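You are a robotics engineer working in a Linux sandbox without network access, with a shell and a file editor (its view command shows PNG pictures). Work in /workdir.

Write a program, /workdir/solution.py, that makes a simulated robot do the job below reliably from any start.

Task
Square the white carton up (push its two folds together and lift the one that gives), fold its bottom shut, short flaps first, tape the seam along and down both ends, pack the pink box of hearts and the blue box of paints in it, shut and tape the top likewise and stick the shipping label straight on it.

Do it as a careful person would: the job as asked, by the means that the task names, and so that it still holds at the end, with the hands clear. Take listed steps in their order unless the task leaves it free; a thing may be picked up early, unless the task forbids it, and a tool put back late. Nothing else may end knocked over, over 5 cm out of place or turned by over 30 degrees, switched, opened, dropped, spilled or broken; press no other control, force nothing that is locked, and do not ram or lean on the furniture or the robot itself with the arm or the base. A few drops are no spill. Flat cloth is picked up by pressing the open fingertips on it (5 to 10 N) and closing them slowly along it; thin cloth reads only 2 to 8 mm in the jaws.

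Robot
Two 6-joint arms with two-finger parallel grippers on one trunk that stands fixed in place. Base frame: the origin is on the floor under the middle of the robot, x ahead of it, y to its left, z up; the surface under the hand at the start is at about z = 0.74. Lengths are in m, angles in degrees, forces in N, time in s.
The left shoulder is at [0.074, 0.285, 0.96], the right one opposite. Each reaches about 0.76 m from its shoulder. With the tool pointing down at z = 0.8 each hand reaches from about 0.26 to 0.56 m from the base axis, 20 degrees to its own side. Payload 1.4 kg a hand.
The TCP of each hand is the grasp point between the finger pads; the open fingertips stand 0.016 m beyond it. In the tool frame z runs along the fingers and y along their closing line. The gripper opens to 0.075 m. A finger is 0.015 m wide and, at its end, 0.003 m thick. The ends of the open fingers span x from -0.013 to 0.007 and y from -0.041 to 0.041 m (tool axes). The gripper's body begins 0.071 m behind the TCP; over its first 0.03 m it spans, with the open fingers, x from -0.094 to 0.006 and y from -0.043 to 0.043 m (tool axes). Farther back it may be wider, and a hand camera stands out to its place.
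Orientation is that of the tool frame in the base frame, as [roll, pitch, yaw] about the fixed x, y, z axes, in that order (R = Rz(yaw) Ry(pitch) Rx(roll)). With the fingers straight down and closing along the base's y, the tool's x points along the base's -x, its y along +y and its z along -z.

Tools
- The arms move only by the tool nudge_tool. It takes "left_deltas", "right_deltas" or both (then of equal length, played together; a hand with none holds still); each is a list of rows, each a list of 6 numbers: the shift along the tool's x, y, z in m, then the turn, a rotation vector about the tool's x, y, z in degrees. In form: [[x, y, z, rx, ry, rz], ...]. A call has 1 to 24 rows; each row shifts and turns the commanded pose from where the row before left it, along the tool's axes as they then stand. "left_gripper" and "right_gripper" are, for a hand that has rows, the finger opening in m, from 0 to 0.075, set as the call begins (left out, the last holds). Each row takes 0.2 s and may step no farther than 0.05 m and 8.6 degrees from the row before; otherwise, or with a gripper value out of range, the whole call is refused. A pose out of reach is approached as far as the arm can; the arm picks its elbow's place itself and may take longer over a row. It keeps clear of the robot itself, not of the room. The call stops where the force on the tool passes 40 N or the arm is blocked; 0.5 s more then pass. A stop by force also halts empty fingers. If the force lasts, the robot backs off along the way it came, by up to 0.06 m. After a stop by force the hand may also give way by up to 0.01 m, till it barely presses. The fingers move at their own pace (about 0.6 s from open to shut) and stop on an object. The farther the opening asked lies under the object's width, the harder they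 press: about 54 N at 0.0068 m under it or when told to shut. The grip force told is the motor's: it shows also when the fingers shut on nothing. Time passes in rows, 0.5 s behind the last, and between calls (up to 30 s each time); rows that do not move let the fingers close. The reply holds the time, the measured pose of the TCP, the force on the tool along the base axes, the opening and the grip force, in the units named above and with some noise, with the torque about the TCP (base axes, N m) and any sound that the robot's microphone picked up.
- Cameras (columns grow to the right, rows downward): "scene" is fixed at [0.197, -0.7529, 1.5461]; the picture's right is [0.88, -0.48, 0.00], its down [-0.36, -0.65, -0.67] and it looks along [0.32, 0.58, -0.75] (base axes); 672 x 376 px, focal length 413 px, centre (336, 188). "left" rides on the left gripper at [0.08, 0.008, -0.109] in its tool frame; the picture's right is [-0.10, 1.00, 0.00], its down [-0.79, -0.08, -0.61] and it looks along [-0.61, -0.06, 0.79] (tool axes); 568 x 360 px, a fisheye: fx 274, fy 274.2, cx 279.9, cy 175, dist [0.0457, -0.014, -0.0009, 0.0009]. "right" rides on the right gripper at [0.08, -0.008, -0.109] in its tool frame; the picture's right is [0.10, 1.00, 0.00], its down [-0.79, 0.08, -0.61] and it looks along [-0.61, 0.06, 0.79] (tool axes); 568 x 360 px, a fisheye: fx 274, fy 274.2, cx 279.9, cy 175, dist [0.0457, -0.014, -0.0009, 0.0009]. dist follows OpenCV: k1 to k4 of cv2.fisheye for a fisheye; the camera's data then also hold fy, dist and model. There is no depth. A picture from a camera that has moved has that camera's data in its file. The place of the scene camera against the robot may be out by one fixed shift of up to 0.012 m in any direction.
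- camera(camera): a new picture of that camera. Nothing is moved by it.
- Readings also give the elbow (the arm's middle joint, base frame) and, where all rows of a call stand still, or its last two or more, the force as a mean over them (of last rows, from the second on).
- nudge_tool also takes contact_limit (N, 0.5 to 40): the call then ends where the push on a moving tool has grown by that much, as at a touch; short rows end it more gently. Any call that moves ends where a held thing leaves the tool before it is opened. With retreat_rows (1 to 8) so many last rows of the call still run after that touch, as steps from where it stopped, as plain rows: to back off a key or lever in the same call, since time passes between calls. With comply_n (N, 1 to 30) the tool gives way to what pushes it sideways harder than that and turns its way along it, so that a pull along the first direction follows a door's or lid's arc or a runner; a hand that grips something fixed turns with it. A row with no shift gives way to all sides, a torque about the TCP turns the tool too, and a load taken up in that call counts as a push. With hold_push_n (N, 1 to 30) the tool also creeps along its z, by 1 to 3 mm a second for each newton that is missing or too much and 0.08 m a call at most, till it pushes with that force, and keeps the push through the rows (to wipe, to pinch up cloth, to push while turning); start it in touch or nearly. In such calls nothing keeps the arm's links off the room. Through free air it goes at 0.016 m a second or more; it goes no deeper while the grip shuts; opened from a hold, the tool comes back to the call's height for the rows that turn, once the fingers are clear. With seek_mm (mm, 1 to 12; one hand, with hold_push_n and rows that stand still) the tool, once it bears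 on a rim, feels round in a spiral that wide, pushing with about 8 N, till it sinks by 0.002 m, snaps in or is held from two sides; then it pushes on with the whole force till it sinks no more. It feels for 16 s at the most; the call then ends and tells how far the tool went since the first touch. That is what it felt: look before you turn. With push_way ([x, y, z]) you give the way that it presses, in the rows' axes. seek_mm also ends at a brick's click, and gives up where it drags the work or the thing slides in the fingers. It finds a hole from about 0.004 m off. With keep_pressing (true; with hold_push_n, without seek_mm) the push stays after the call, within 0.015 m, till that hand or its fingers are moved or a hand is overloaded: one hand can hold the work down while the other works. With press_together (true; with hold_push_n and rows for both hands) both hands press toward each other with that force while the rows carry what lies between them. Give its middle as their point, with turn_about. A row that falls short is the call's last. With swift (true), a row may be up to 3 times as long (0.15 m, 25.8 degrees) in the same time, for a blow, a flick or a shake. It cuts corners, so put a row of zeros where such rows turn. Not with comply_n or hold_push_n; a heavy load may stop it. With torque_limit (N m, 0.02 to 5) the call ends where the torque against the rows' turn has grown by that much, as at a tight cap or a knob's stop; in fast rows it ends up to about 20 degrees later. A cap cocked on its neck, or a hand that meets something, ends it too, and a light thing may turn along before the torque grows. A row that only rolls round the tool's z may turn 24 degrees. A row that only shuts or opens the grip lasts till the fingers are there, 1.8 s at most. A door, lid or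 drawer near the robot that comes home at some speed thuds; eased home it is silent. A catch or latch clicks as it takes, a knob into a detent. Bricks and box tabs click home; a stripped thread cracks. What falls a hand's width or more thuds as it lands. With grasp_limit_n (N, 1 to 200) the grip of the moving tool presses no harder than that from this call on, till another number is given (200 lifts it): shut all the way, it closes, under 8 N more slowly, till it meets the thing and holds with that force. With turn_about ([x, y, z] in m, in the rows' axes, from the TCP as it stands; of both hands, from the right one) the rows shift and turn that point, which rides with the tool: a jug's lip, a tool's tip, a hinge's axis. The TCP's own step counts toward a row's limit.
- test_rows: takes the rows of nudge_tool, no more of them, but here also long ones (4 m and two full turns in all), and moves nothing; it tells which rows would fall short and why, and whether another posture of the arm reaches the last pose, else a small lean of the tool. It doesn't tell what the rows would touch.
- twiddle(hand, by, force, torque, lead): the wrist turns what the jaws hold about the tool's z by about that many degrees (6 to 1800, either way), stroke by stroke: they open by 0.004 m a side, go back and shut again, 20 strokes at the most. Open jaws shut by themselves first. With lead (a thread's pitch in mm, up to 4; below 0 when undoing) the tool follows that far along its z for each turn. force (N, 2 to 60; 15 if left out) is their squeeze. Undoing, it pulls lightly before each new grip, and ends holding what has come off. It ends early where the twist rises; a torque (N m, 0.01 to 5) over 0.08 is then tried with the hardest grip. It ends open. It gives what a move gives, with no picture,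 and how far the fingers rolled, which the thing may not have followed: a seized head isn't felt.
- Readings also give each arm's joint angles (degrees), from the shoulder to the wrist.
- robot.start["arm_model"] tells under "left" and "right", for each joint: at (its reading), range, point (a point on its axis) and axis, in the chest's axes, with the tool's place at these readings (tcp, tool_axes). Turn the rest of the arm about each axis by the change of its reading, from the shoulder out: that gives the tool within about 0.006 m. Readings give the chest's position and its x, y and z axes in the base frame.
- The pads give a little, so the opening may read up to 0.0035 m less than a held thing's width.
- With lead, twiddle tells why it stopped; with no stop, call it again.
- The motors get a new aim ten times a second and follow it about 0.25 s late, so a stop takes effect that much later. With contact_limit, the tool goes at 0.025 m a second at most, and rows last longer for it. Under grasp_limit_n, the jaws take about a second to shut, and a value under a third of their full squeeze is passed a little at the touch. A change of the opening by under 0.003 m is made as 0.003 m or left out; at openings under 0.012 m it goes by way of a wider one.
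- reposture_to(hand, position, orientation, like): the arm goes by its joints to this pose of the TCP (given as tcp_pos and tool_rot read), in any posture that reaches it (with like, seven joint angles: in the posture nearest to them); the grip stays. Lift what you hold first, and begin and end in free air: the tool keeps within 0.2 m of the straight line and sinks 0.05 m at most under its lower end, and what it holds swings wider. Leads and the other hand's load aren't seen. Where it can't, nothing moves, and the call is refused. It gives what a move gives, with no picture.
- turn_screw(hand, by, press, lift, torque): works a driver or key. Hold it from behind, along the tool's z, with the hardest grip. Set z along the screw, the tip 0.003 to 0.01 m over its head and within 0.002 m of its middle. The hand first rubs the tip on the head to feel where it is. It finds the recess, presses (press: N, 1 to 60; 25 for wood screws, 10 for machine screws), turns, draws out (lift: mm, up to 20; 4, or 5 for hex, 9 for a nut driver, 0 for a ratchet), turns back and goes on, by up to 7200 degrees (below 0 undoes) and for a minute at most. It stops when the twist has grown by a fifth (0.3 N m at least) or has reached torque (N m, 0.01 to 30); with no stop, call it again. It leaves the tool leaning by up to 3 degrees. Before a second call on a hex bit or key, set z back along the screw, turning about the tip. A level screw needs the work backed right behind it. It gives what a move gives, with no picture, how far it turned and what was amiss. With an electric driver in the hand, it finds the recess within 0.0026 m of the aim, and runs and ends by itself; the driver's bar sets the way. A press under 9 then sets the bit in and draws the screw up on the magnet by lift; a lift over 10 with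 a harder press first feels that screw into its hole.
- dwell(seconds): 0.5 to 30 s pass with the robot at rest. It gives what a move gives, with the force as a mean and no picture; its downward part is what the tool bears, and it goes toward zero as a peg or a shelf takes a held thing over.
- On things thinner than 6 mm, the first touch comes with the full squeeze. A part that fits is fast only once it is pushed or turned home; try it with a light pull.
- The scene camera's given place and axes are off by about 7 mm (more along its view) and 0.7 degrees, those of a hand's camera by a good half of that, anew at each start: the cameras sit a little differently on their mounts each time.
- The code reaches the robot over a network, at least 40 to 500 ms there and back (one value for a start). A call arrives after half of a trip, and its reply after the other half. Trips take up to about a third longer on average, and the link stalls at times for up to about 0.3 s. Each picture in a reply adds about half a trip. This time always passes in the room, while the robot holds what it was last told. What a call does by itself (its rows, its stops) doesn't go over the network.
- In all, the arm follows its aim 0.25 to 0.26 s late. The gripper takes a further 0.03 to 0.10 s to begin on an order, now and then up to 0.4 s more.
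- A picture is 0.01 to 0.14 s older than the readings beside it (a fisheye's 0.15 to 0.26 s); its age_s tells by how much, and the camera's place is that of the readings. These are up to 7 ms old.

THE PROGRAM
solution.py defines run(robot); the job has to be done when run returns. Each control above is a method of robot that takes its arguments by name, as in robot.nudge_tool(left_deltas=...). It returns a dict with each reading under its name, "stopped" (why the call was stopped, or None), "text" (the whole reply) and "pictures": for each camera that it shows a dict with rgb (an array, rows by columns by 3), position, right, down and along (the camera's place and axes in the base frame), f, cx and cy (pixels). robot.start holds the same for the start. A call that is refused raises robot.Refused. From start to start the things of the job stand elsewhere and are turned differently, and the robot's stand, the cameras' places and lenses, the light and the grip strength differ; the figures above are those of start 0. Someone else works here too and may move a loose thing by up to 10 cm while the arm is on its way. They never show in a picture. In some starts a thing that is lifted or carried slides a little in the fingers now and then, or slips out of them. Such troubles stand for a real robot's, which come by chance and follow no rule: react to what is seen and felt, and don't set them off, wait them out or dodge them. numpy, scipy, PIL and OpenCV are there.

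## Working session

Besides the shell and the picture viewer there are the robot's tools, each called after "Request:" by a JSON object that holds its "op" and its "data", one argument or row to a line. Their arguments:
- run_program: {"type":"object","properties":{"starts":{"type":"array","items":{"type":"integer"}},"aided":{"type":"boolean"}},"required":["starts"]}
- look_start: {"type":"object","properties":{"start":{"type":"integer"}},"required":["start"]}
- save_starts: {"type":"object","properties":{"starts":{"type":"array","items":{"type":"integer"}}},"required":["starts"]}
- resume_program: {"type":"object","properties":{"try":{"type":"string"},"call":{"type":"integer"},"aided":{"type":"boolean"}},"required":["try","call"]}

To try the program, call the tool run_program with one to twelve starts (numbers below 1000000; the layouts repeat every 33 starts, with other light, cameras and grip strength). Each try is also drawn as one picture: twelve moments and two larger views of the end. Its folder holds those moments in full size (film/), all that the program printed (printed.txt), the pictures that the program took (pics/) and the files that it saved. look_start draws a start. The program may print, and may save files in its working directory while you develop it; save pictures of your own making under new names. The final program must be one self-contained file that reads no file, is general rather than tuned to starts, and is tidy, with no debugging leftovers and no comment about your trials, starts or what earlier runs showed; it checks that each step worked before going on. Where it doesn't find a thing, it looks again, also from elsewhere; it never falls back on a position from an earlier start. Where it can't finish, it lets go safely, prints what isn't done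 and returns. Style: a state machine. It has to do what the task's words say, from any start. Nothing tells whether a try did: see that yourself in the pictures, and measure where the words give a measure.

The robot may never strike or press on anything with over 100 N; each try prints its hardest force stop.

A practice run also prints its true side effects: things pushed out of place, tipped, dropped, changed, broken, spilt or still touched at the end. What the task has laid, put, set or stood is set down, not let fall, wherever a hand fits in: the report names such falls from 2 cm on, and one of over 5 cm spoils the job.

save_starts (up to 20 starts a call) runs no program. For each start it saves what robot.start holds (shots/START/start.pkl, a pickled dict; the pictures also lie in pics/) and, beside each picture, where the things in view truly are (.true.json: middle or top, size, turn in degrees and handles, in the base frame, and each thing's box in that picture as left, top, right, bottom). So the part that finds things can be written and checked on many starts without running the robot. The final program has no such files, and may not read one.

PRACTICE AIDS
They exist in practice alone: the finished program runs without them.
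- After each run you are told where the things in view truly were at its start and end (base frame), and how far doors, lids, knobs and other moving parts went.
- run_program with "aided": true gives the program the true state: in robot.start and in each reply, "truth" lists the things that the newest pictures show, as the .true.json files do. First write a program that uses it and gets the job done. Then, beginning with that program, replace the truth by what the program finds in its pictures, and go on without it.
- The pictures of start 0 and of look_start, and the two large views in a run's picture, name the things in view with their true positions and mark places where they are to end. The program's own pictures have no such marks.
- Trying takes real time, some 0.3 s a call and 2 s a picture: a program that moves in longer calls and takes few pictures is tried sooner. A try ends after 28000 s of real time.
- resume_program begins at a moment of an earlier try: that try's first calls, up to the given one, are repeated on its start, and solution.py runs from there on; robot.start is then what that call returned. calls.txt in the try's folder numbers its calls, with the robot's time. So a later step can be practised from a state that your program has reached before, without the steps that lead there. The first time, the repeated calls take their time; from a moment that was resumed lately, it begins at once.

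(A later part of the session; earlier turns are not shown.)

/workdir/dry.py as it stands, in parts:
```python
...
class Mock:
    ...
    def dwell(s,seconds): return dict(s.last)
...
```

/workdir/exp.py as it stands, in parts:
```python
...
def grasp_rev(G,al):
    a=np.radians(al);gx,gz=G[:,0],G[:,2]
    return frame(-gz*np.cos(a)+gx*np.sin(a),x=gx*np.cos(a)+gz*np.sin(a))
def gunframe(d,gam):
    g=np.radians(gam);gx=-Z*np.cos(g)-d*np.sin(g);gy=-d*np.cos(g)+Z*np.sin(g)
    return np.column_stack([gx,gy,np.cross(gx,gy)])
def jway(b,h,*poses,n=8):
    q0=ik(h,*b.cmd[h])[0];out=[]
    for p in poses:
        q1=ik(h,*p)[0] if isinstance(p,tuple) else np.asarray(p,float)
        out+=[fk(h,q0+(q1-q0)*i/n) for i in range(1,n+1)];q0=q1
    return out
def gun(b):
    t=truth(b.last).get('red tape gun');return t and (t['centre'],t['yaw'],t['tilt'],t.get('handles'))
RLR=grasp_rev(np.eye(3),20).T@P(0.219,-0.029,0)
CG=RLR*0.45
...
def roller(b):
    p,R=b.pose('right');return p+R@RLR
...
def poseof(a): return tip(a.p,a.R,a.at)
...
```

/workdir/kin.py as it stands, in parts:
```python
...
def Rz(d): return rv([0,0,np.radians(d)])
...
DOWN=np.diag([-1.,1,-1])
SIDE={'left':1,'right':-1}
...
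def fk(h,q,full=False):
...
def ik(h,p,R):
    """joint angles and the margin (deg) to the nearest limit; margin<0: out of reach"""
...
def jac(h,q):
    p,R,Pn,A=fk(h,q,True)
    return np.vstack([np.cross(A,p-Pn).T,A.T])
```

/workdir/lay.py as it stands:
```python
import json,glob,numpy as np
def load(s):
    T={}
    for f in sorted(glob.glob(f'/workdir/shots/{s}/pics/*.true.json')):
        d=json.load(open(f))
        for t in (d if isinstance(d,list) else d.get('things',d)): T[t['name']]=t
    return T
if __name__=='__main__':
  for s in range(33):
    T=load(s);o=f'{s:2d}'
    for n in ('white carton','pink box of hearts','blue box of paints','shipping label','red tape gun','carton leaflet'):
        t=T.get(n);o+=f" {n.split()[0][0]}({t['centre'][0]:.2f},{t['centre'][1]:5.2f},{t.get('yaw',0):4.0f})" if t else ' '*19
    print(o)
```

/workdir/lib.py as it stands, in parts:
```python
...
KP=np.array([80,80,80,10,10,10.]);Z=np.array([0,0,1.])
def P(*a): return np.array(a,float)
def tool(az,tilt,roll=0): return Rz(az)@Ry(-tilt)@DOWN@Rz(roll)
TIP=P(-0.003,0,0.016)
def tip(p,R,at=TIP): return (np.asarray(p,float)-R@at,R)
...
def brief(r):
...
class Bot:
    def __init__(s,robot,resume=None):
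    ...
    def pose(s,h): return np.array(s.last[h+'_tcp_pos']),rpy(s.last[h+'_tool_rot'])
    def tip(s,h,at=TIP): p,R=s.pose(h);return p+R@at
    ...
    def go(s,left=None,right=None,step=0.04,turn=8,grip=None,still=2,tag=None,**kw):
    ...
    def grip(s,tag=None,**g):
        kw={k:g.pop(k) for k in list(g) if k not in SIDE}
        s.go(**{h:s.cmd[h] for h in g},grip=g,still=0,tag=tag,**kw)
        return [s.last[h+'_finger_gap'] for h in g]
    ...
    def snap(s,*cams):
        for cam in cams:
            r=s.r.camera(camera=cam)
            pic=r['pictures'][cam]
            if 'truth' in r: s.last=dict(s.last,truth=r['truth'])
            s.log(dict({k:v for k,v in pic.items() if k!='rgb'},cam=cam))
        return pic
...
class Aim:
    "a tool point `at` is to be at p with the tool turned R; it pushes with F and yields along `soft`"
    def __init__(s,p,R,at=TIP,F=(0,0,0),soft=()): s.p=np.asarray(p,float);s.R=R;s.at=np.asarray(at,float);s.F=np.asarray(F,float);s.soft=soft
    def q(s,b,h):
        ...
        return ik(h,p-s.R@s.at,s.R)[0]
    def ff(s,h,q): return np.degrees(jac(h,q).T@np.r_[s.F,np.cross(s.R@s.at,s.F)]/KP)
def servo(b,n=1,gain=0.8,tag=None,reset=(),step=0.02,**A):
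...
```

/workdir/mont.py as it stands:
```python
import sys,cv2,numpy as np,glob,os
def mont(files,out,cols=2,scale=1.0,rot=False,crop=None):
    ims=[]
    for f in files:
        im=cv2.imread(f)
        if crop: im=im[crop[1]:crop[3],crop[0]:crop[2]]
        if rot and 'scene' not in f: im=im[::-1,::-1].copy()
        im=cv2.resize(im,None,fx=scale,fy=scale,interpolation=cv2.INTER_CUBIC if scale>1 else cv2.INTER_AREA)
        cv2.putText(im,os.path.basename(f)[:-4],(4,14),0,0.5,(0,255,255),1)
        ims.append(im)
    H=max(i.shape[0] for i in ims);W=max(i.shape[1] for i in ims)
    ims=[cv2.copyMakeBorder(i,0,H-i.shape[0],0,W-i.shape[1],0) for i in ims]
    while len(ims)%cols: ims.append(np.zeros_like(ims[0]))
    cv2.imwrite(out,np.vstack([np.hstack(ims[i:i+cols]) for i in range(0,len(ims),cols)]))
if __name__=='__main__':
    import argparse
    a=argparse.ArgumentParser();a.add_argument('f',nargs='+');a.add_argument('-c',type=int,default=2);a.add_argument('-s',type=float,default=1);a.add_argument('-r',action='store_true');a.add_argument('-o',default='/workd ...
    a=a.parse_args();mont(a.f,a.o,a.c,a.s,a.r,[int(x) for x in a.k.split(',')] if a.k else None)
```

```bash
cd /workdir && python3 mont.py runs/021_start18/pics/{009_right,016_scene,022_left,025_left}.png -c 2 -s 1.4
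```

```text
(no output)
```

View /workdir/v/m.png

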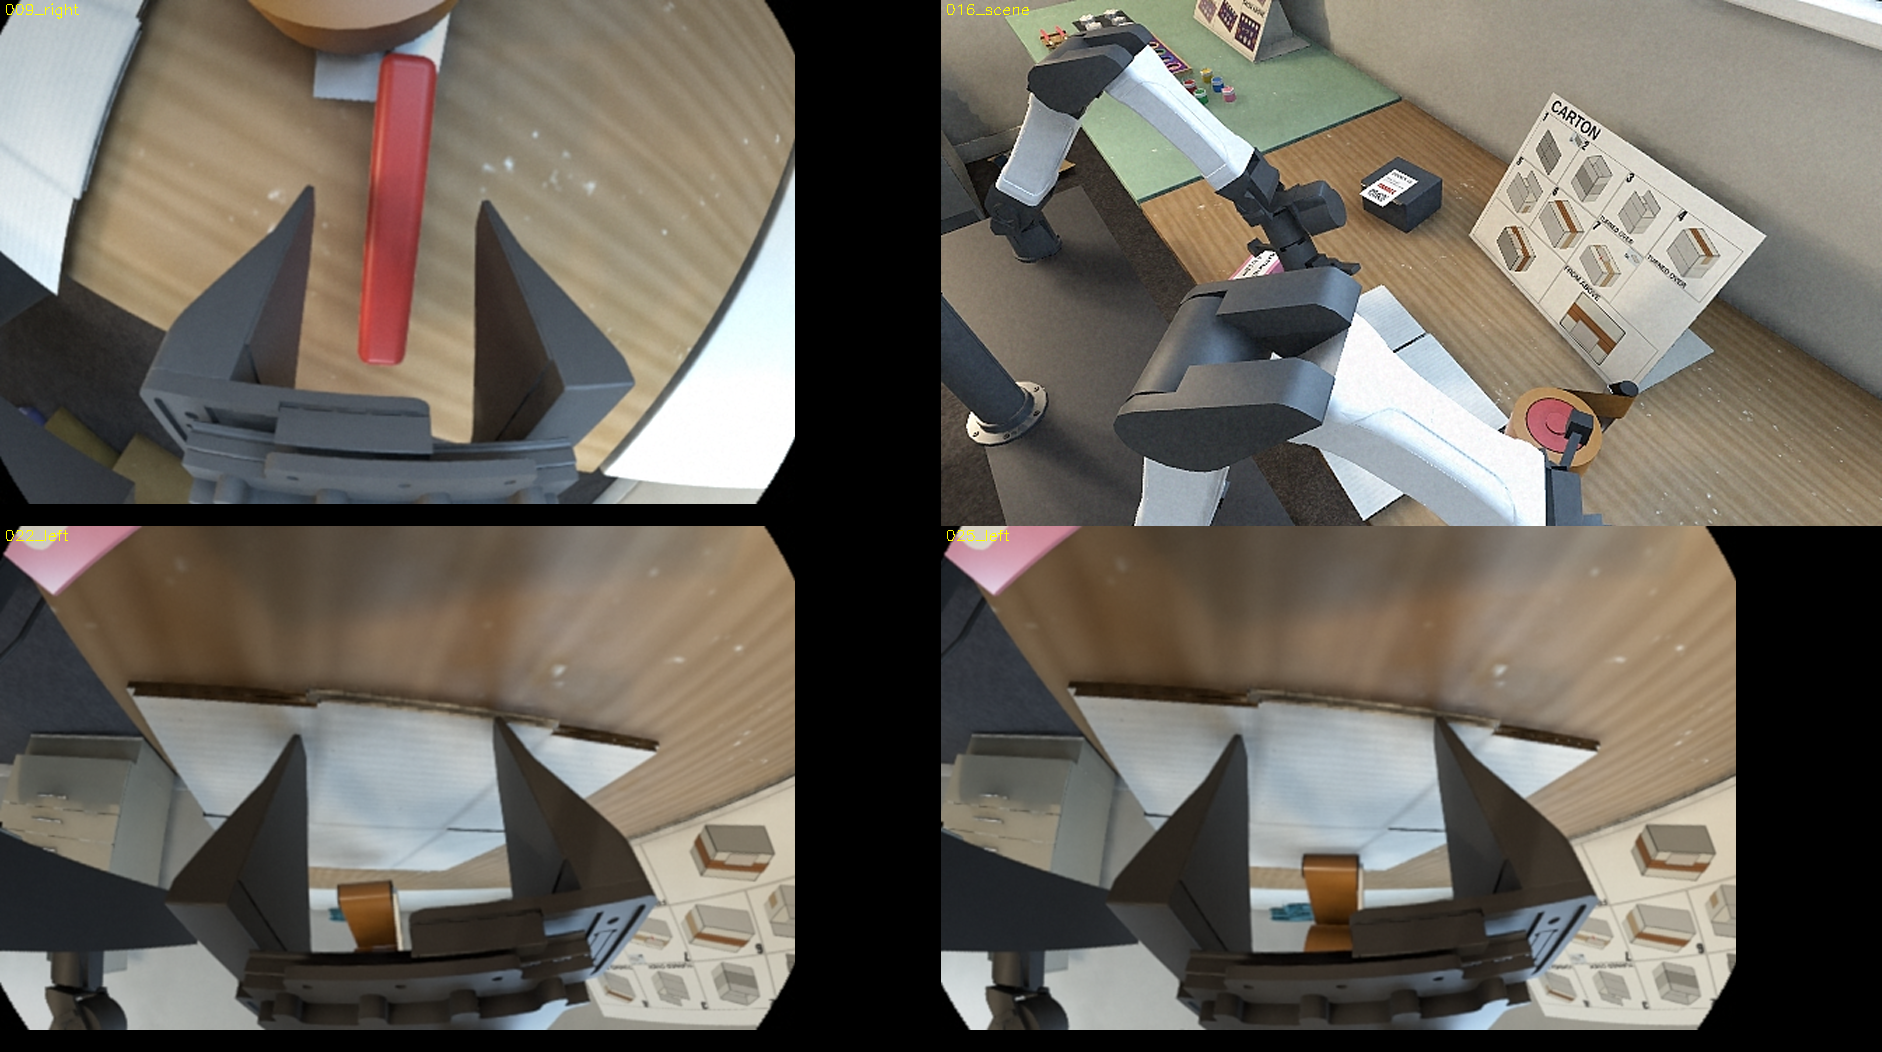

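```bash
cd /workdir && python3 - <<'E'
s=open('lib.py').read()
s=s.replace("def __init__(s,p,R,at=TIP,F=(0,0,0),soft=()): s.p=","def __init__(s,p,R,at=TIP,F=(0,0,0),soft=(),W=0,cg=TIP): s.W=W;s.cg=cg;s.p=")
s=s.replace("np.r_[s.F,np.cross(s.R@s.at,s.F)]/KP)","np.r_[s.F+s.W*Z,np.cross(s.R@s.at,s.F)+np.cross(s.R@s.cg,s.W*Z)]/KP)")
open('lib.py','w').write(s)
E
cat >> exp.py <<'E'
def gaim(p,d,gam,F=(0,0,0),soft=()): return Aim(p,grasp_rev(gunframe(d,gam),20),RLR,F,soft,W=4.5,cg=CG)
def takegun(b):
    G=Rz(21);H=P(0.373,-0.513,0.769);R=grasp_rev(G,20);H=H+0.01*G[:,0]
    b.go(right=jway(b,'right',(H+Z*0.1,R)),grip={'right':0.06})
    servo(b,2,right=Aim(H+Z*0.04,R,P(0,0,0)),reset=['right'])
    servo(b,2,right=Aim(H-Z*0.002,R,P(0,0,0)))
    print(b.grip(right=0.0,grasp_limit_n=200),b.pose('right')[0],gun(b))
    servo(b,1,right=Aim(H+Z*0.1,R,P(0,0,0),W=4.5,cg=CG),reset=['right'])
def grep(b,tag,c,u):
    p=roller(b)-c;v=np.cross(Z,u);G=b.pose('right')[1]@grasp_rev(np.eye(3),20).T
    q=b.q('right');tau=KP*np.radians(ik('right',*b.cmd['right'])[0]-q);J=jac('right',q);R=b.pose('right')[1]
    tau=tau-J.T@np.r_[4.5*Z,np.cross(R@CG,4.5*Z)]
    Jp=J[:3]+np.cross(J[3:].T,R@RLR).T;w=1/np.array([0.4,1.5,1.2,0.15,0.1,0.1])
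    F=np.linalg.lstsq(Jp.T*w[:,None],tau*w,rcond=None)[0]
    print(f"#{b.n} {tag} rol u{p@u*1e3:.0f} v{p@v*1e3:.0f} z{p[2]*1e3:.0f} g{np.degrees(np.arctan2(G[:,0]@u,-G[2,0])):.0f} F u{F@u:.1f} v{F@v:.1f} z{F[2]:.1f}",brief(b.last))
E
cat > solution.py <<'E'
import sys; sys.path.insert(0,'/workdir')
from exp import *
def run(robot):
    b=Bot(robot,('040_start18',110))
    c=P(0.394,-0.058,0.914);u=Rz(-87)[:,0];v=np.cross(Z,u);d=-u
    R=tool(-87,55)
    servo(b,2,left=Aim(c-u*0.065,R,F=-Z*15,soft=[Z]),grip={'left':0.075},tag='hold')
    takegun(b)
    A=lambda a,z,g,F=(0,0,0),soft=(): gaim(c+u*a+Z*z,d,g,F,soft)
    def S(a,tag,n=1,**k): servo(b,n,right=a,**k);grep(b,tag,c,u)
    b.go(right=jway(b,'right',poseof(A(0.19,-0.02,-15)),n=12))
    S(A(0.15,-0.05,-15),'pre',2,reset=['right'])
    S(A(0.125,-0.05,-15),'near',2)
    S(A(0.115,-0.05,-15,d*4),'touch',1,gain=0.4)
    S(A(0.115,-0.05,-15,d*4,[u]),'press',1,gain=0.5)
    for z in (-0.035,-0.02,-0.005): S(A(0.115,z,-15,d*4,[u]),z,gain=0.5)
    S(A(0.111,0.009,-10,d*3-Z*3),'corner',gain=0.5)
    for a in (0.095,0.075,0.055,0.035): S(A(a,0.014,-5,-Z*8,[Z]),a,gain=0.5)
    b.snap('left','right','scene')
E
python3 dry.py 2>&1 | tail -1
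```

```text
dry ok
```

Request:
{"op": "resume_program", "data": {
  "try": "040_start18",
  "call": 110,
  "aided": true
}}

```text
start 18: the program ran to its end; ended at 253 s after 29 calls; force stops 0; side effects: ro carton back bottom is still touched; ro carton front bottom is still touched; ro gun is still touched; picture: runs/041_start18/film.png
truly, at the start (base frame, m): white carton middle [0.378, -0.111, 0.742], turned -94.0 degrees; pink box of hearts middle [0.339, 0.121, 0.76], turned 117.0 degrees; white carton inside top [0.334, -0.108, 0.813], turned -94.0 degrees; blue box of paints middle [0.488, 0.243, 0.757], turned -82.0 degrees; shipping label middle [0.629, 0.124, 0.815], turned -79.0 degrees; white carton front bottom flap middle [0.292, -0.105, 0.742], turned to 0.0 degrees (shut 90.0, open 0.0); white carton left bottom flap middle [0.298, -0.076, 0.748], turned to 0.0 degrees (shut 90.0, open 0.0); white carton back bottom flap middle [0.283, -0.245, 0.751], turned to 0.0 degrees (shut 90.0, open 0.0); white carton left wall middle [0.38, -0.081, 0.748], turned to 2.0 degrees (shut 90.0, open 0.0); white carton back wall middle [0.37, -0.25, 0.751], turned to 178.0 degrees (shut 90.0, open 0.0); white carton right bottom flap middle [0.285, -0.275, 0.744], turned to -0.0 degrees (shut 90.0, open 0.0); white carton right wall middle [0.368, -0.281, 0.744], turned to 2.0 degrees (shut 90.0, open 0.0); white carton left top flap middle [0.463, -0.086, 0.748], turned to 0.0 degrees (shut 90.0, open 0.0); white carton front top flap middle [0.465, -0.116, 0.742], turned to 0.0 degrees (shut 90.0, open 0.0); white carton back top flap middle [0.456, -0.256, 0.751], turned to 0.0 degrees (shut 90.0, open 0.0); red tape gun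 middle [0.455, -0.464, 0.769], turned 21.0 degrees
truly, at the end (base frame, m): white carton middle [0.331, -0.053, 0.861], turned -83.0 degrees; pink box of hearts middle [0.339, 0.122, 0.76], turned 117.0 degrees; white carton inside top [0.402, -0.044, 0.906], turned -83.0 degrees; blue box of paints middle [0.488, 0.243, 0.757], turned -82.0 degrees; shipping label middle [0.63, 0.124, 0.815], turned -79.0 degrees; white carton left bottom flap middle [0.393, 0.019, 0.908], turned to 90.0 degrees (shut 90.0, open 0.0); white carton front bottom flap middle [0.366, -0.048, 0.912], turned to 90.3 degrees (shut 90.0, open 0.0); white carton left wall middle [0.39, 0.055, 0.861], turned to 87.7 degrees (shut 90.0, open 0.0); white carton back bottom flap middle [0.438, -0.045, 0.912], turned to 90.3 degrees (shut 90.0, open 0.0); white carton right bottom flap middle [0.412, -0.112, 0.908], turned to 90.0 degrees (shut 90.0, open 0.0); red tape gun middle [0.401, -0.195, 0.896], turned -32.0 degrees; white carton right wall middle [0.415, -0.148, 0.861], turned to 87.7 degrees (shut 90.0, open 0.0); white carton back wall middle [0.474, -0.04, 0.861], turned to 92.3 degrees (shut 90.0, open 0.0); white carton left top flap middle [0.39, 0.054, 0.779], turned to 1.1 degrees (shut 90.0, open 0.0); white carton front top flap middle [0.33, -0.053, 0.775], turned to -0.7 degrees (shut 90.0, open 0.0); white carton back top flap middle [0.473, -0.041, 0.775], turned to 1.7 degrees (shut 90.0, open 0.0)
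truly, parts that move: white carton front bottom flap turns from 90 (shut) to 0 (open) degrees: 0 at the start, 0 to 90.3 on the way, 90.3 at the end; white carton left bottom flap turns from 90 (shut) to 0 (open) degrees: 0 at the start, 0 to 100.7 on the way, 90 at the end; white carton back bottom flap turns from 90 (shut) to 0 (open) degrees: 0 at the start, 0 to 90.3 on the way, 90.3 at the end; white carton left wall turns from 90 (shut) to 0 (open) degrees: 2 at the start, 2 to 88.4 on the way, 87.7 at the end; white carton back wall turns from 90 (shut) to 0 (open) degrees: 178 at the start, 91.6 to 178 on the way, 92.3 at the end; white carton right bottom flap turns from 90 (shut) to 0 (open) degrees: -0 at the start, -0 to 111.1 on the way, 90 at the end; white carton right wall turns from 90 (shut) to 0 (open) degrees: 2 at the start, 2 to 88.4 on the way, 87.7 at the end; white carton left top flap turns from 90 (shut) to 0 (open) degrees: 0 at the start, 0 to 1.2 on the way, 1.1 at the end
#112 hold l[0.392 0.006 0.91 ] F[ -0.9   2.  -16.1] BW=92 Bb=90 Fb=90 Lb=90 Rb=90 |[0.322, -0.06, 0.861] y-87 t90
     err l[ 2. -0. -4.] 1d
[0.0218] [ 0.3819 -0.5097  0.7664] ([0.455, -0.463, 0.769], 20.0, 0, [[0.373, -0.512, 0.769]])
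#124 pre rol u149 v1 z-49 g-15 F u-1.5 v3.5 z-4.5 BW=92 Bb=90 Fb=90 Lb=90 Rb=90 |[0.322, -0.06, 0.861] y-87 t90
#126 near rol u126 v0 z-51 g-15 F u-2.3 v4.7 z-6.5 BW=92 Bb=90 Fb=90 Lb=90 Rb=90 |[0.322, -0.06, 0.861] y-87 t90
#127 touch rol u116 v1 z-51 g-15 F u-4.7 v1.4 z-1.7 BW=92 Bb=90 Fb=90 Lb=90 Rb=90 |[0.322, -0.06, 0.861] y-87 t90
#128 press rol u116 v1 z-51 g-15 F u-3.6 v-0.5 z1.1 BW=92 Bb=90 Fb=90 Lb=90 Rb=90 |[0.322, -0.06, 0.861] y-87 t90
#129 -0.035 rol u116 v0 z-47 g-15 F u-0.9 v-6.0 z7.7 BW=92 Bb=90 Fb=90 Lb=90 Rb=90 |[0.322, -0.06, 0.861] y-87 t90
#130 -0.02 rol u116 v4 z-20 g-15 F u-0.7 v-6.6 z8.0 BW=92 Bb=90 Fb=90 Lb=90 Rb=90 |[0.322, -0.06, 0.861] y-87 t90
#131 -0.005 rol u116 v4 z-0 g-15 F u-1.7 v-4.9 z5.1 BW=92 Bb=90 Fb=90 Lb=90 Rb=90 |[0.322, -0.06, 0.861] y-87 t90
   >> ['heard: rip']
#132 corner rol u116 v-22 z-9 g-9 F u-2.0 v-1.4 z0.6 BW=92 Bb=90 Fb=90 Lb=90 Rb=90 |[0.322, -0.06, 0.861] y-87 t90
   >> ['heard: snap']
#133 0.095 rol u117 v-49 z-42 g-1 F u-0.3 v2.1 z-6.2 BW=92 Bb=90 Fb=90 Lb=90 Rb=90 |[0.322, -0.06, 0.861] y-87 t90
#134 0.075 rol u115 v-47 z-91 g1 F u-1.5 v2.9 z-4.7 BW=92 Bb=90 Fb=90 Lb=90 Rb=90 |[0.322, -0.06, 0.861] y-87 t90
#135 0.055 rol u105 v-36 z-141 g2 F u-3.0 v3.2 z-4.0 BW=92 Bb=90 Fb=90 Lb=90 Rb=90 Rt=8 |[0.322, -0.06, 0.861] y-87 t90
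#136 0.035 rol u88 v10 z-155 g1 F u-5.4 v1.3 z-7.6 BW=92 Bb=90 Fb=90 Lb=90 Rb=90 Bt=2 Rt=12 |[0.331, -0.053, 0.861] y-83 t90
```

```bash
cd /workdir && ./lp 3 -c 3 -s 1.1; ls runs/041_start18/film
```

```text
00_179s.png
01_189s.png
02_189s.png
03_200s.png
04_206s.png
05_217s.png
06_217s.png
07_231s.png
08_244s.png
09_253s.png
10_253s.png
11_253s.png
```

View /workdir/v/m.png

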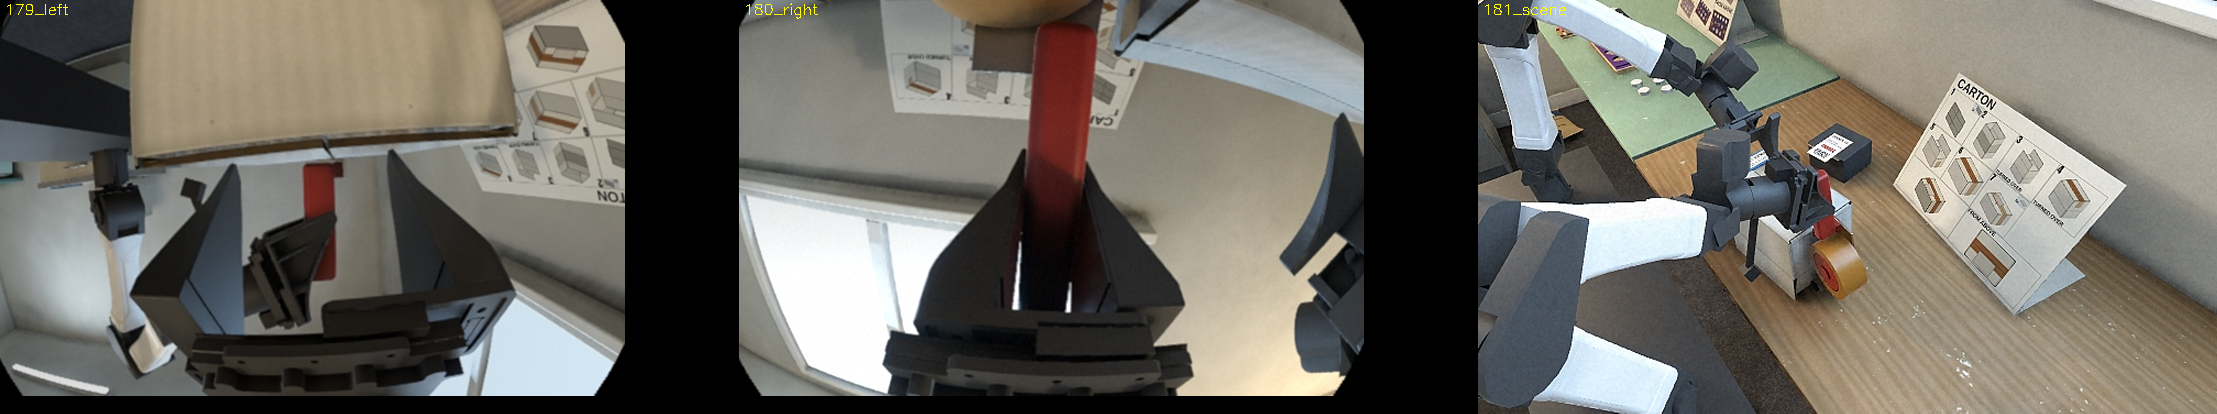

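```bash
cd /workdir
cat > solution.py <<'E'
import sys; sys.path.insert(0,'/workdir')
from exp import *
def run(robot):
    b=Bot(robot);rng=np.random.default_rng(1);D=[]
    Q={'left':ik('left',*tip(P(0.40,0.22,1.0),tool(-20,45)))[0],'right':ik('right',*tip(P(0.40,-0.28,1.0),tool(10,45)))[0]}
    b.go(**{h:jway(b,h,Q[h]) for h in SIDE})
    for k in range(24):
        amp=(8,3,1.5)[k%3]
        q={h:Q[h]+rng.uniform(-1,1,6)*amp*P(1,0.6,0.6,1.5,1.5,1.5) for h in SIDE}
        q0={h:b.q(h) for h in SIDE}
        b.go(**{h:fk(h,q[h]) for h in SIDE},still=0,step=0.02)
        e=dict(q=q,q0=q0,m=[],t=[],cmd=dict(b.cmd))
        for j in range(4):
            e['m'].append({h:b.q(h) for h in SIDE});e['t'].append(b.last['time_s']);e['pose']={h:b.pose(h) for h in SIDE}
            if j<3: b.dwell(0.5)
        D.append(e)
    pickle.dump(D,open('fr.pkl','wb'))
E
python3 dry.py 2>&1 | tail -1
```

```text
dry ok
```

Request:
{"op": "run_program", "data": {
  "starts": [18,5]
}}

```text
start 18: the program ran to its end; ended at 128 s after 97 calls; force stops 0; side effects: none; picture: runs/042_start18/film.png
truly, at the start (base frame, m): white carton middle [0.378, -0.111, 0.742], turned -94.0 degrees; pink box of hearts middle [0.339, 0.121, 0.76], turned 117.0 degrees; white carton inside top [0.334, -0.108, 0.813], turned -94.0 degrees; blue box of paints middle [0.488, 0.243, 0.757], turned -82.0 degrees; shipping label middle [0.629, 0.124, 0.815], turned -79.0 degrees; white carton front bottom flap middle [0.292, -0.105, 0.742], turned to 0.0 degrees (shut 90.0, open 0.0); white carton left bottom flap middle [0.298, -0.076, 0.748], turned to 0.0 degrees (shut 90.0, open 0.0); white carton back bottom flap middle [0.283, -0.245, 0.751], turned to 0.0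 degrees (shut 90.0, open 0.0); white carton left wall middle [0.38, -0.081, 0.748], turned to 2.0 degrees (shut 90.0, open 0.0); white carton back wall middle [0.37, -0.25, 0.751], turned to 178.0 degrees (shut 90.0, open 0.0); white carton right bottom flap middle [0.285, -0.275, 0.744], turned to -0.0 degrees (shut 90.0, open 0.0); white carton right wall middle [0.368, -0.281, 0.744], turned to 2.0 degrees (shut 90.0, open 0.0); white carton left top flap middle [0.463, -0.086, 0.748], turned to 0.0 degrees (shut 90.0, open 0.0); white carton front top flap middle [0.465, -0.116, 0.742], turned to 0.0 degrees (shut 90.0, open 0.0); white carton back top flap middle [0.456, -0.256, 0.751], turned to 0.0 degrees (shut 90.0, open 0.0); red tape gun middle [0.455, -0.464, 0.769], turned 21.0 degrees
truly, at the end (base frame, m): white carton middle [0.378, -0.111, 0.742], turned -94.0 degrees; pink box of hearts middle [0.339, 0.121, 0.76], turned 117.0 degrees; white carton inside top [0.334, -0.108, 0.813], turned -94.0 degrees; blue box of paints middle [0.488, 0.243, 0.757], turned -82.0 degrees; shipping label middle [0.629, 0.124, 0.815], turned -79.0 degrees; white carton back wall middle [0.37, -0.25, 0.751], turned to 178.0 degrees (shut 90.0, open 0.0); white carton right wall middle [0.368, -0.281, 0.744], turned to 2.0 degrees (shut 90.0, open 0.0); white carton back top flap middle [0.456, -0.256, 0.751], turned to 0.0 degrees (shut 90.0, open 0.0); white carton back bottom flap middle [0.283, -0.245, 0.751], turned to 0.0 degrees (shut 90.0, open 0.0); white carton right bottom flap middle [0.285, -0.275, 0.744], turned to -0.0 degrees (shut 90.0, open 0.0); red tape gun middle [0.455, -0.464, 0.769], turned 21.0 degrees; white carton front top flap middle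 [0.465, -0.116, 0.742], turned to 0.0 degrees (shut 90.0, open 0.0); white carton left wall middle [0.38, -0.081, 0.748], turned to 2.0 degrees (shut 90.0, open 0.0); white carton front bottom flap middle [0.292, -0.105, 0.742], turned to 0.0 degrees (shut 90.0, open 0.0); white carton left top flap middle [0.463, -0.086, 0.748], turned to 0.0 degrees (shut 90.0, open 0.0); white carton left bottom flap middle [0.298, -0.076, 0.748], turned to 0.0 degrees (shut 90.0, open 0.0)
truly, parts that move: white carton front bottom flap turns from 90 (shut) to 0 (open) degrees: 0 at the start, 0 to 0 on the way, 0 at the end; white carton left bottom flap turns from 90 (shut) to 0 (open) degrees: 0 at the start, 0 to 0 on the way, 0 at the end; white carton back bottom flap turns from 90 (shut) to 0 (open) degrees: 0 at the start, 0 to 0 on the way, 0 at the end; white carton left wall turns from 90 (shut) to 0 (open) degrees: 2 at the start, 2 to 2 on the way, 2 at the end; white carton back wall turns from 90 (shut) to 0 (open) degrees: 178 at the start, 178 to 178 on the way, 178 at the end; white carton right bottom flap turns from 90 (shut) to 0 (open) degrees: -0 at the start, -0 to -0 on the way, -0 at the end; white carton right wall turns from 90 (shut) to 0 (open) degrees: 2 at the start, 2 to 2 on the way, 2 at the end; white carton left top flap turns from 90 (shut) to 0 (open) degrees: 0 at the start, 0 to 0 on the way, 0 at the end

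start 5: the program ran to its end; ended at 116 s after 97 calls; force stops 0; side effects: none; picture: runs/042_start5/film.png
truly, at the start (base frame, m): white carton middle [0.321, -0.073, 0.742], turned -63.0 degrees; pink box of hearts middle [0.363, 0.114, 0.76], turned 124.0 degrees; white carton inside top [0.281, -0.093, 0.813], turned -63.0 degrees; blue box of paints middle [0.402, 0.269, 0.757], turned -107.0 degrees; shipping label middle [0.514, 0.172, 0.815], turned -85.0 degrees; white carton front bottom flap middle [0.244, -0.112, 0.742], turned to 0.0 degrees (shut 90.0, open 0.0); white carton back wall middle [0.385, -0.197, 0.751], turned to 178.0 degrees (shut 90.0, open 0.0); white carton back bottom flap middle [0.309, -0.236, 0.751], turned to 0.0 degrees (shut 90.0, open 0.0); white carton left bottom flap middle [0.234, -0.084, 0.748], turned to 0.0 degrees (shut 90.0, open 0.0); white carton left wall middle [0.307, -0.046, 0.748], turned to 2.0 degrees (shut 90.0, open 0.0); white carton front top flap middle [0.397, -0.033, 0.742], turned to 0.0 degrees (shut 90.0, open 0.0); white carton left top flap middle [0.38, -0.008, 0.748], turned to 0.0 degrees (shut 90.0, open 0.0); white carton back top flap middle [0.462, -0.157, 0.751], turned to 0.0 degrees (shut 90.0, open 0.0); red tape gun middle [0.426, -0.415, 0.769], turned 19.0 degrees; label feeder middle [0.547, 0.175, 0.777], turned -85.0 degrees; carton leaflet middle [0.728, -0.168, 0.873], turned -89.0 degrees
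truly, at the end (base frame, m): white carton middle [0.321, -0.073, 0.742], turned -63.0 degrees; pink box of hearts middle [0.363, 0.114, 0.76], turned 124.0 degrees; white carton inside top [0.281, -0.093, 0.813], turned -63.0 degrees; blue box of paints middle [0.402, 0.269, 0.757], turned -107.0 degrees; shipping label middle [0.514, 0.172, 0.815], turned -85.0 degrees; white carton back bottom flap middle [0.309, -0.236, 0.751], turned to 0.0 degrees (shut 90.0, open 0.0); white carton back wall middle [0.385, -0.197, 0.751], turned to 178.0 degrees (shut 90.0, open 0.0); red tape gun middle [0.426, -0.415, 0.769], turned 19.0 degrees; label feeder middle [0.547, 0.175, 0.777], turned -85.0 degrees; white carton back top flap middle [0.462, -0.157, 0.751], turned to 0.0 degrees (shut 90.0, open 0.0); white carton front bottom flap middle [0.244, -0.112, 0.742], turned to 0.0 degrees (shut 90.0, open 0.0); white carton left bottom flap middle [0.234, -0.084, 0.748], turned to 0.0 degrees (shut 90.0, open 0.0); white carton left top flap middle [0.38, -0.008, 0.748], turned to 0.0 degrees (shut 90.0, open 0.0); white carton left wall middle [0.307, -0.046, 0.748], turned to 2.0 degrees (shut 90.0, open 0.0); white carton front top flap middle [0.397, -0.033, 0.742], turned to 0.0 degrees (shut 90.0, open 0.0); carton leaflet middle [0.728, -0.168, 0.873], turned -89.0 degrees
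truly, parts that move: white carton front bottom flap turns from 90 (shut) to 0 (open) degrees: 0 at the start, 0 to 0 on the way, 0 at the end; white carton back wall turns from 90 (shut) to 0 (open) degrees: 178 at the start, 178 to 178 on the way, 178 at the end; white carton back bottom flap turns from 90 (shut) to 0 (open) degrees: 0 at the start, 0 to 0 on the way, 0 at the end; white carton left bottom flap turns from 90 (shut) to 0 (open) degrees: 0 at the start, 0 to 0 on the way, 0 at the end; white carton left wall turns from 90 (shut) to 0 (open) degrees: 2 at the start, 2 to 2 on the way, 2 at the end; white carton front top flap turns from 90 (shut) to 0 (open) degrees: 0 at the start, 0 to 0 on the way, 0 at the end; white carton left top flap turns from 90 (shut) to 0 (open) degrees: 0 at the start, 0 to 0 on the way, 0 at the end; white carton back top flap turns from 90 (shut) to 0 (open) degrees: 0 at the start, 0 to 0 on the way, 0 at the end
```

```bash
cd /workdir && cat > t1.py <<'E'
from lib import *
import matplotlib
E
python3 t1.py 2>&1 | tail -1; cat > t1.py <<'E'
from lib import *
np.set_printoptions(precision=2,suppress=True,linewidth=200)
for s in (18,5):
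    D=pickle.load(open(f'runs/042_start{s}/fr.pkl','rb'))
    for h in SIDE:
        q=np.array([e['q'][h] for e in D]);q0=np.array([e['q0'][h] for e in D]);m=np.array([[x[h] for x in e['m']] for e in D])
        qi=np.array([ik(h,*e['pose'][h])[0] for e in D])
        print(s,h,'ik-reading',(qi-m[:,-1]).mean(0),(qi-m[:,-1]).std(0),'dt',np.diff(D[3]['t']))
        for j in range(6):
            out=[]
            mv=np.abs(m[:,-1,j]-q0[:,j])>0.6;sg=np.sign(m[:,-1,j]-q0[:,j])
            for t in (0,1,3):
                e=q[:,j]-m[:,t,j]-(qi-m[:,-1]).mean(0)[j]
                A=np.c_[sg,np.ones(len(sg)),(q-q0)[:,j]][mv];x=np.linalg.lstsq(A,e[mv],rcond=None)[0]
                out.append(f'f={x[0]:.2f} b={x[1]:.2f} k={x[2]:.3f} sd={np.std(e[mv]-A@x):.2f}')
            print('  J',j+1,mv.sum(),' | '.join(out))
E
python3 t1.py
```

```text
ModuleNotFoundError: No module named 'matplotlib'
18 left ik-reading [ 0.01  0.    0.    0.    0.   -0.01] [0.03 0.04 0.06 0.05 0.04 0.04] dt [1.3 1.2 1.3]
  J 1 19 f=0.39 b=-0.02 k=-0.002 sd=0.19 | f=0.30 b=-0.05 k=0.002 sd=0.18 | f=0.31 b=-0.03 k=-0.007 sd=0.17
  J 2 13 f=0.80 b=-0.11 k=-0.052 sd=0.06 | f=0.71 b=-0.16 k=-0.041 sd=0.13 | f=0.67 b=-0.16 k=-0.029 sd=0.13
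  J 3 11 f=1.64 b=-0.19 k=-0.236 sd=0.07 | f=1.18 b=-0.10 k=-0.075 sd=0.09 | f=1.18 b=-0.10 k=-0.096 sd=0.12
  J 4 19 f=1.45 b=-0.18 k=0.017 sd=0.33 | f=1.00 b=-0.17 k=0.004 sd=0.14 | f=1.00 b=-0.16 k=0.001 sd=0.15
  J 5 18 f=0.75 b=-0.08 k=0.107 sd=0.32 | f=0.87 b=-0.16 k=-0.010 sd=0.17 | f=0.88 b=-0.16 k=-0.015 sd=0.17
  J 6 20 f=0.82 b=-0.01 k=0.066 sd=0.31 | f=0.62 b=0.05 k=-0.002 sd=0.16 | f=0.62 b=0.05 k=-0.002 sd=0.16
18 right ik-reading [ 0.02  0.01  0.01 -0.02  0.01  0.  ] [0.03 0.05 0.04 0.06 0.05 0.03] dt [1.3 1.2 1.3]
  J 1 21 f=0.38 b=0.04 k=0.016 sd=0.20 | f=0.30 b=0.04 k=0.010 sd=0.18 | f=0.29 b=0.04 k=0.007 sd=0.18
  J 2 12 f=0.75 b=-0.12 k=-0.008 sd=0.15 | f=0.70 b=-0.12 k=-0.005 sd=0.14 | f=0.67 b=-0.12 k=-0.004 sd=0.14
  J 3 8 f=1.00 b=-0.18 k=-0.024 sd=0.15 | f=0.73 b=-0.22 k=0.039 sd=0.14 | f=0.67 b=-0.20 k=0.044 sd=0.13
  J 4 15 f=1.16 b=0.07 k=0.037 sd=0.35 | f=1.02 b=0.04 k=-0.028 sd=0.21 | f=1.02 b=0.04 k=-0.028 sd=0.21
  J 5 21 f=0.48 b=-0.02 k=0.114 sd=0.28 | f=0.31 b=-0.04 k=0.037 sd=0.11 | f=0.29 b=-0.03 k=0.040 sd=0.12
  J 6 19 f=0.48 b=0.06 k=0.125 sd=0.25 | f=0.43 b=0.06 k=0.018 sd=0.18 | f=0.43 b=0.06 k=0.018 sd=0.18
5 left ik-reading [ 0.01 -0.01 -0.02  0.02  0.02  0.  ] [0.04 0.04 0.05 0.05 0.06 0.05] dt [1.2 1.1 1.2]
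  J 1 19 f=0.35 b=0.08 k=0.002 sd=0.11 | f=0.31 b=0.07 k=0.003 sd=0.13 | f=0.26 b=0.08 k=0.008 sd=0.13
  J 2 11 f=0.54 b=-0.06 k=0.096 sd=0.18 | f=0.40 b=-0.09 k=0.140 sd=0.18 | f=0.36 b=-0.10 k=0.155 sd=0.18
  J 3 7 f=1.14 b=-0.09 k=0.000 sd=0.13 | f=1.22 b=-0.13 k=-0.052 sd=0.13 | f=1.02 b=-0.13 k=-0.001 sd=0.14
  J 4 20 f=1.01 b=-0.18 k=0.047 sd=0.30 | f=0.81 b=-0.17 k=0.011 sd=0.18 | f=0.81 b=-0.18 k=0.008 sd=0.19
  J 5 21 f=0.35 b=0.06 k=0.125 sd=0.27 | f=0.47 b=-0.05 k=0.026 sd=0.18 | f=0.47 b=-0.05 k=0.026 sd=0.18
  J 6 20 f=0.89 b=0.01 k=0.050 sd=0.36 | f=0.73 b=0.07 k=-0.008 sd=0.12 | f=0.72 b=0.08 k=-0.008 sd=0.12
5 right ik-reading [ 0.   -0.   -0.    0.01  0.01 -0.  ] [0.05 0.04 0.04 0.06 0.07 0.06] dt [1.2 1.1 1.2]
  J 1 21 f=0.26 b=0.14 k=0.029 sd=0.12 | f=0.23 b=0.15 k=0.020 sd=0.14 | f=0.20 b=0.16 k=0.023 sd=0.14
  J 2 11 f=0.72 b=-0.04 k=0.022 sd=0.15 | f=0.66 b=-0.04 k=0.027 sd=0.14 | f=0.69 b=-0.07 k=0.010 sd=0.13
  J 3 7 f=1.37 b=-0.00 k=-0.106 sd=0.21 | f=1.30 b=-0.01 k=-0.094 sd=0.20 | f=1.10 b=-0.03 k=-0.057 sd=0.21
  J 4 16 f=1.02 b=-0.03 k=0.077 sd=0.26 | f=0.87 b=-0.03 k=0.029 sd=0.15 | f=0.89 b=-0.03 k=0.022 sd=0.16
  J 5 21 f=0.79 b=0.15 k=0.043 sd=0.21 | f=0.53 b=0.19 k=0.008 sd=0.16 | f=0.54 b=0.19 k=0.004 sd=0.15
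  J 6 19 f=0.55 b=0.08 k=0.080 sd=0.25 | f=0.54 b=0.13 k=-0.014 sd=0.12 | f=0.51 b=0.14 k=-0.009 sd=0.12
```

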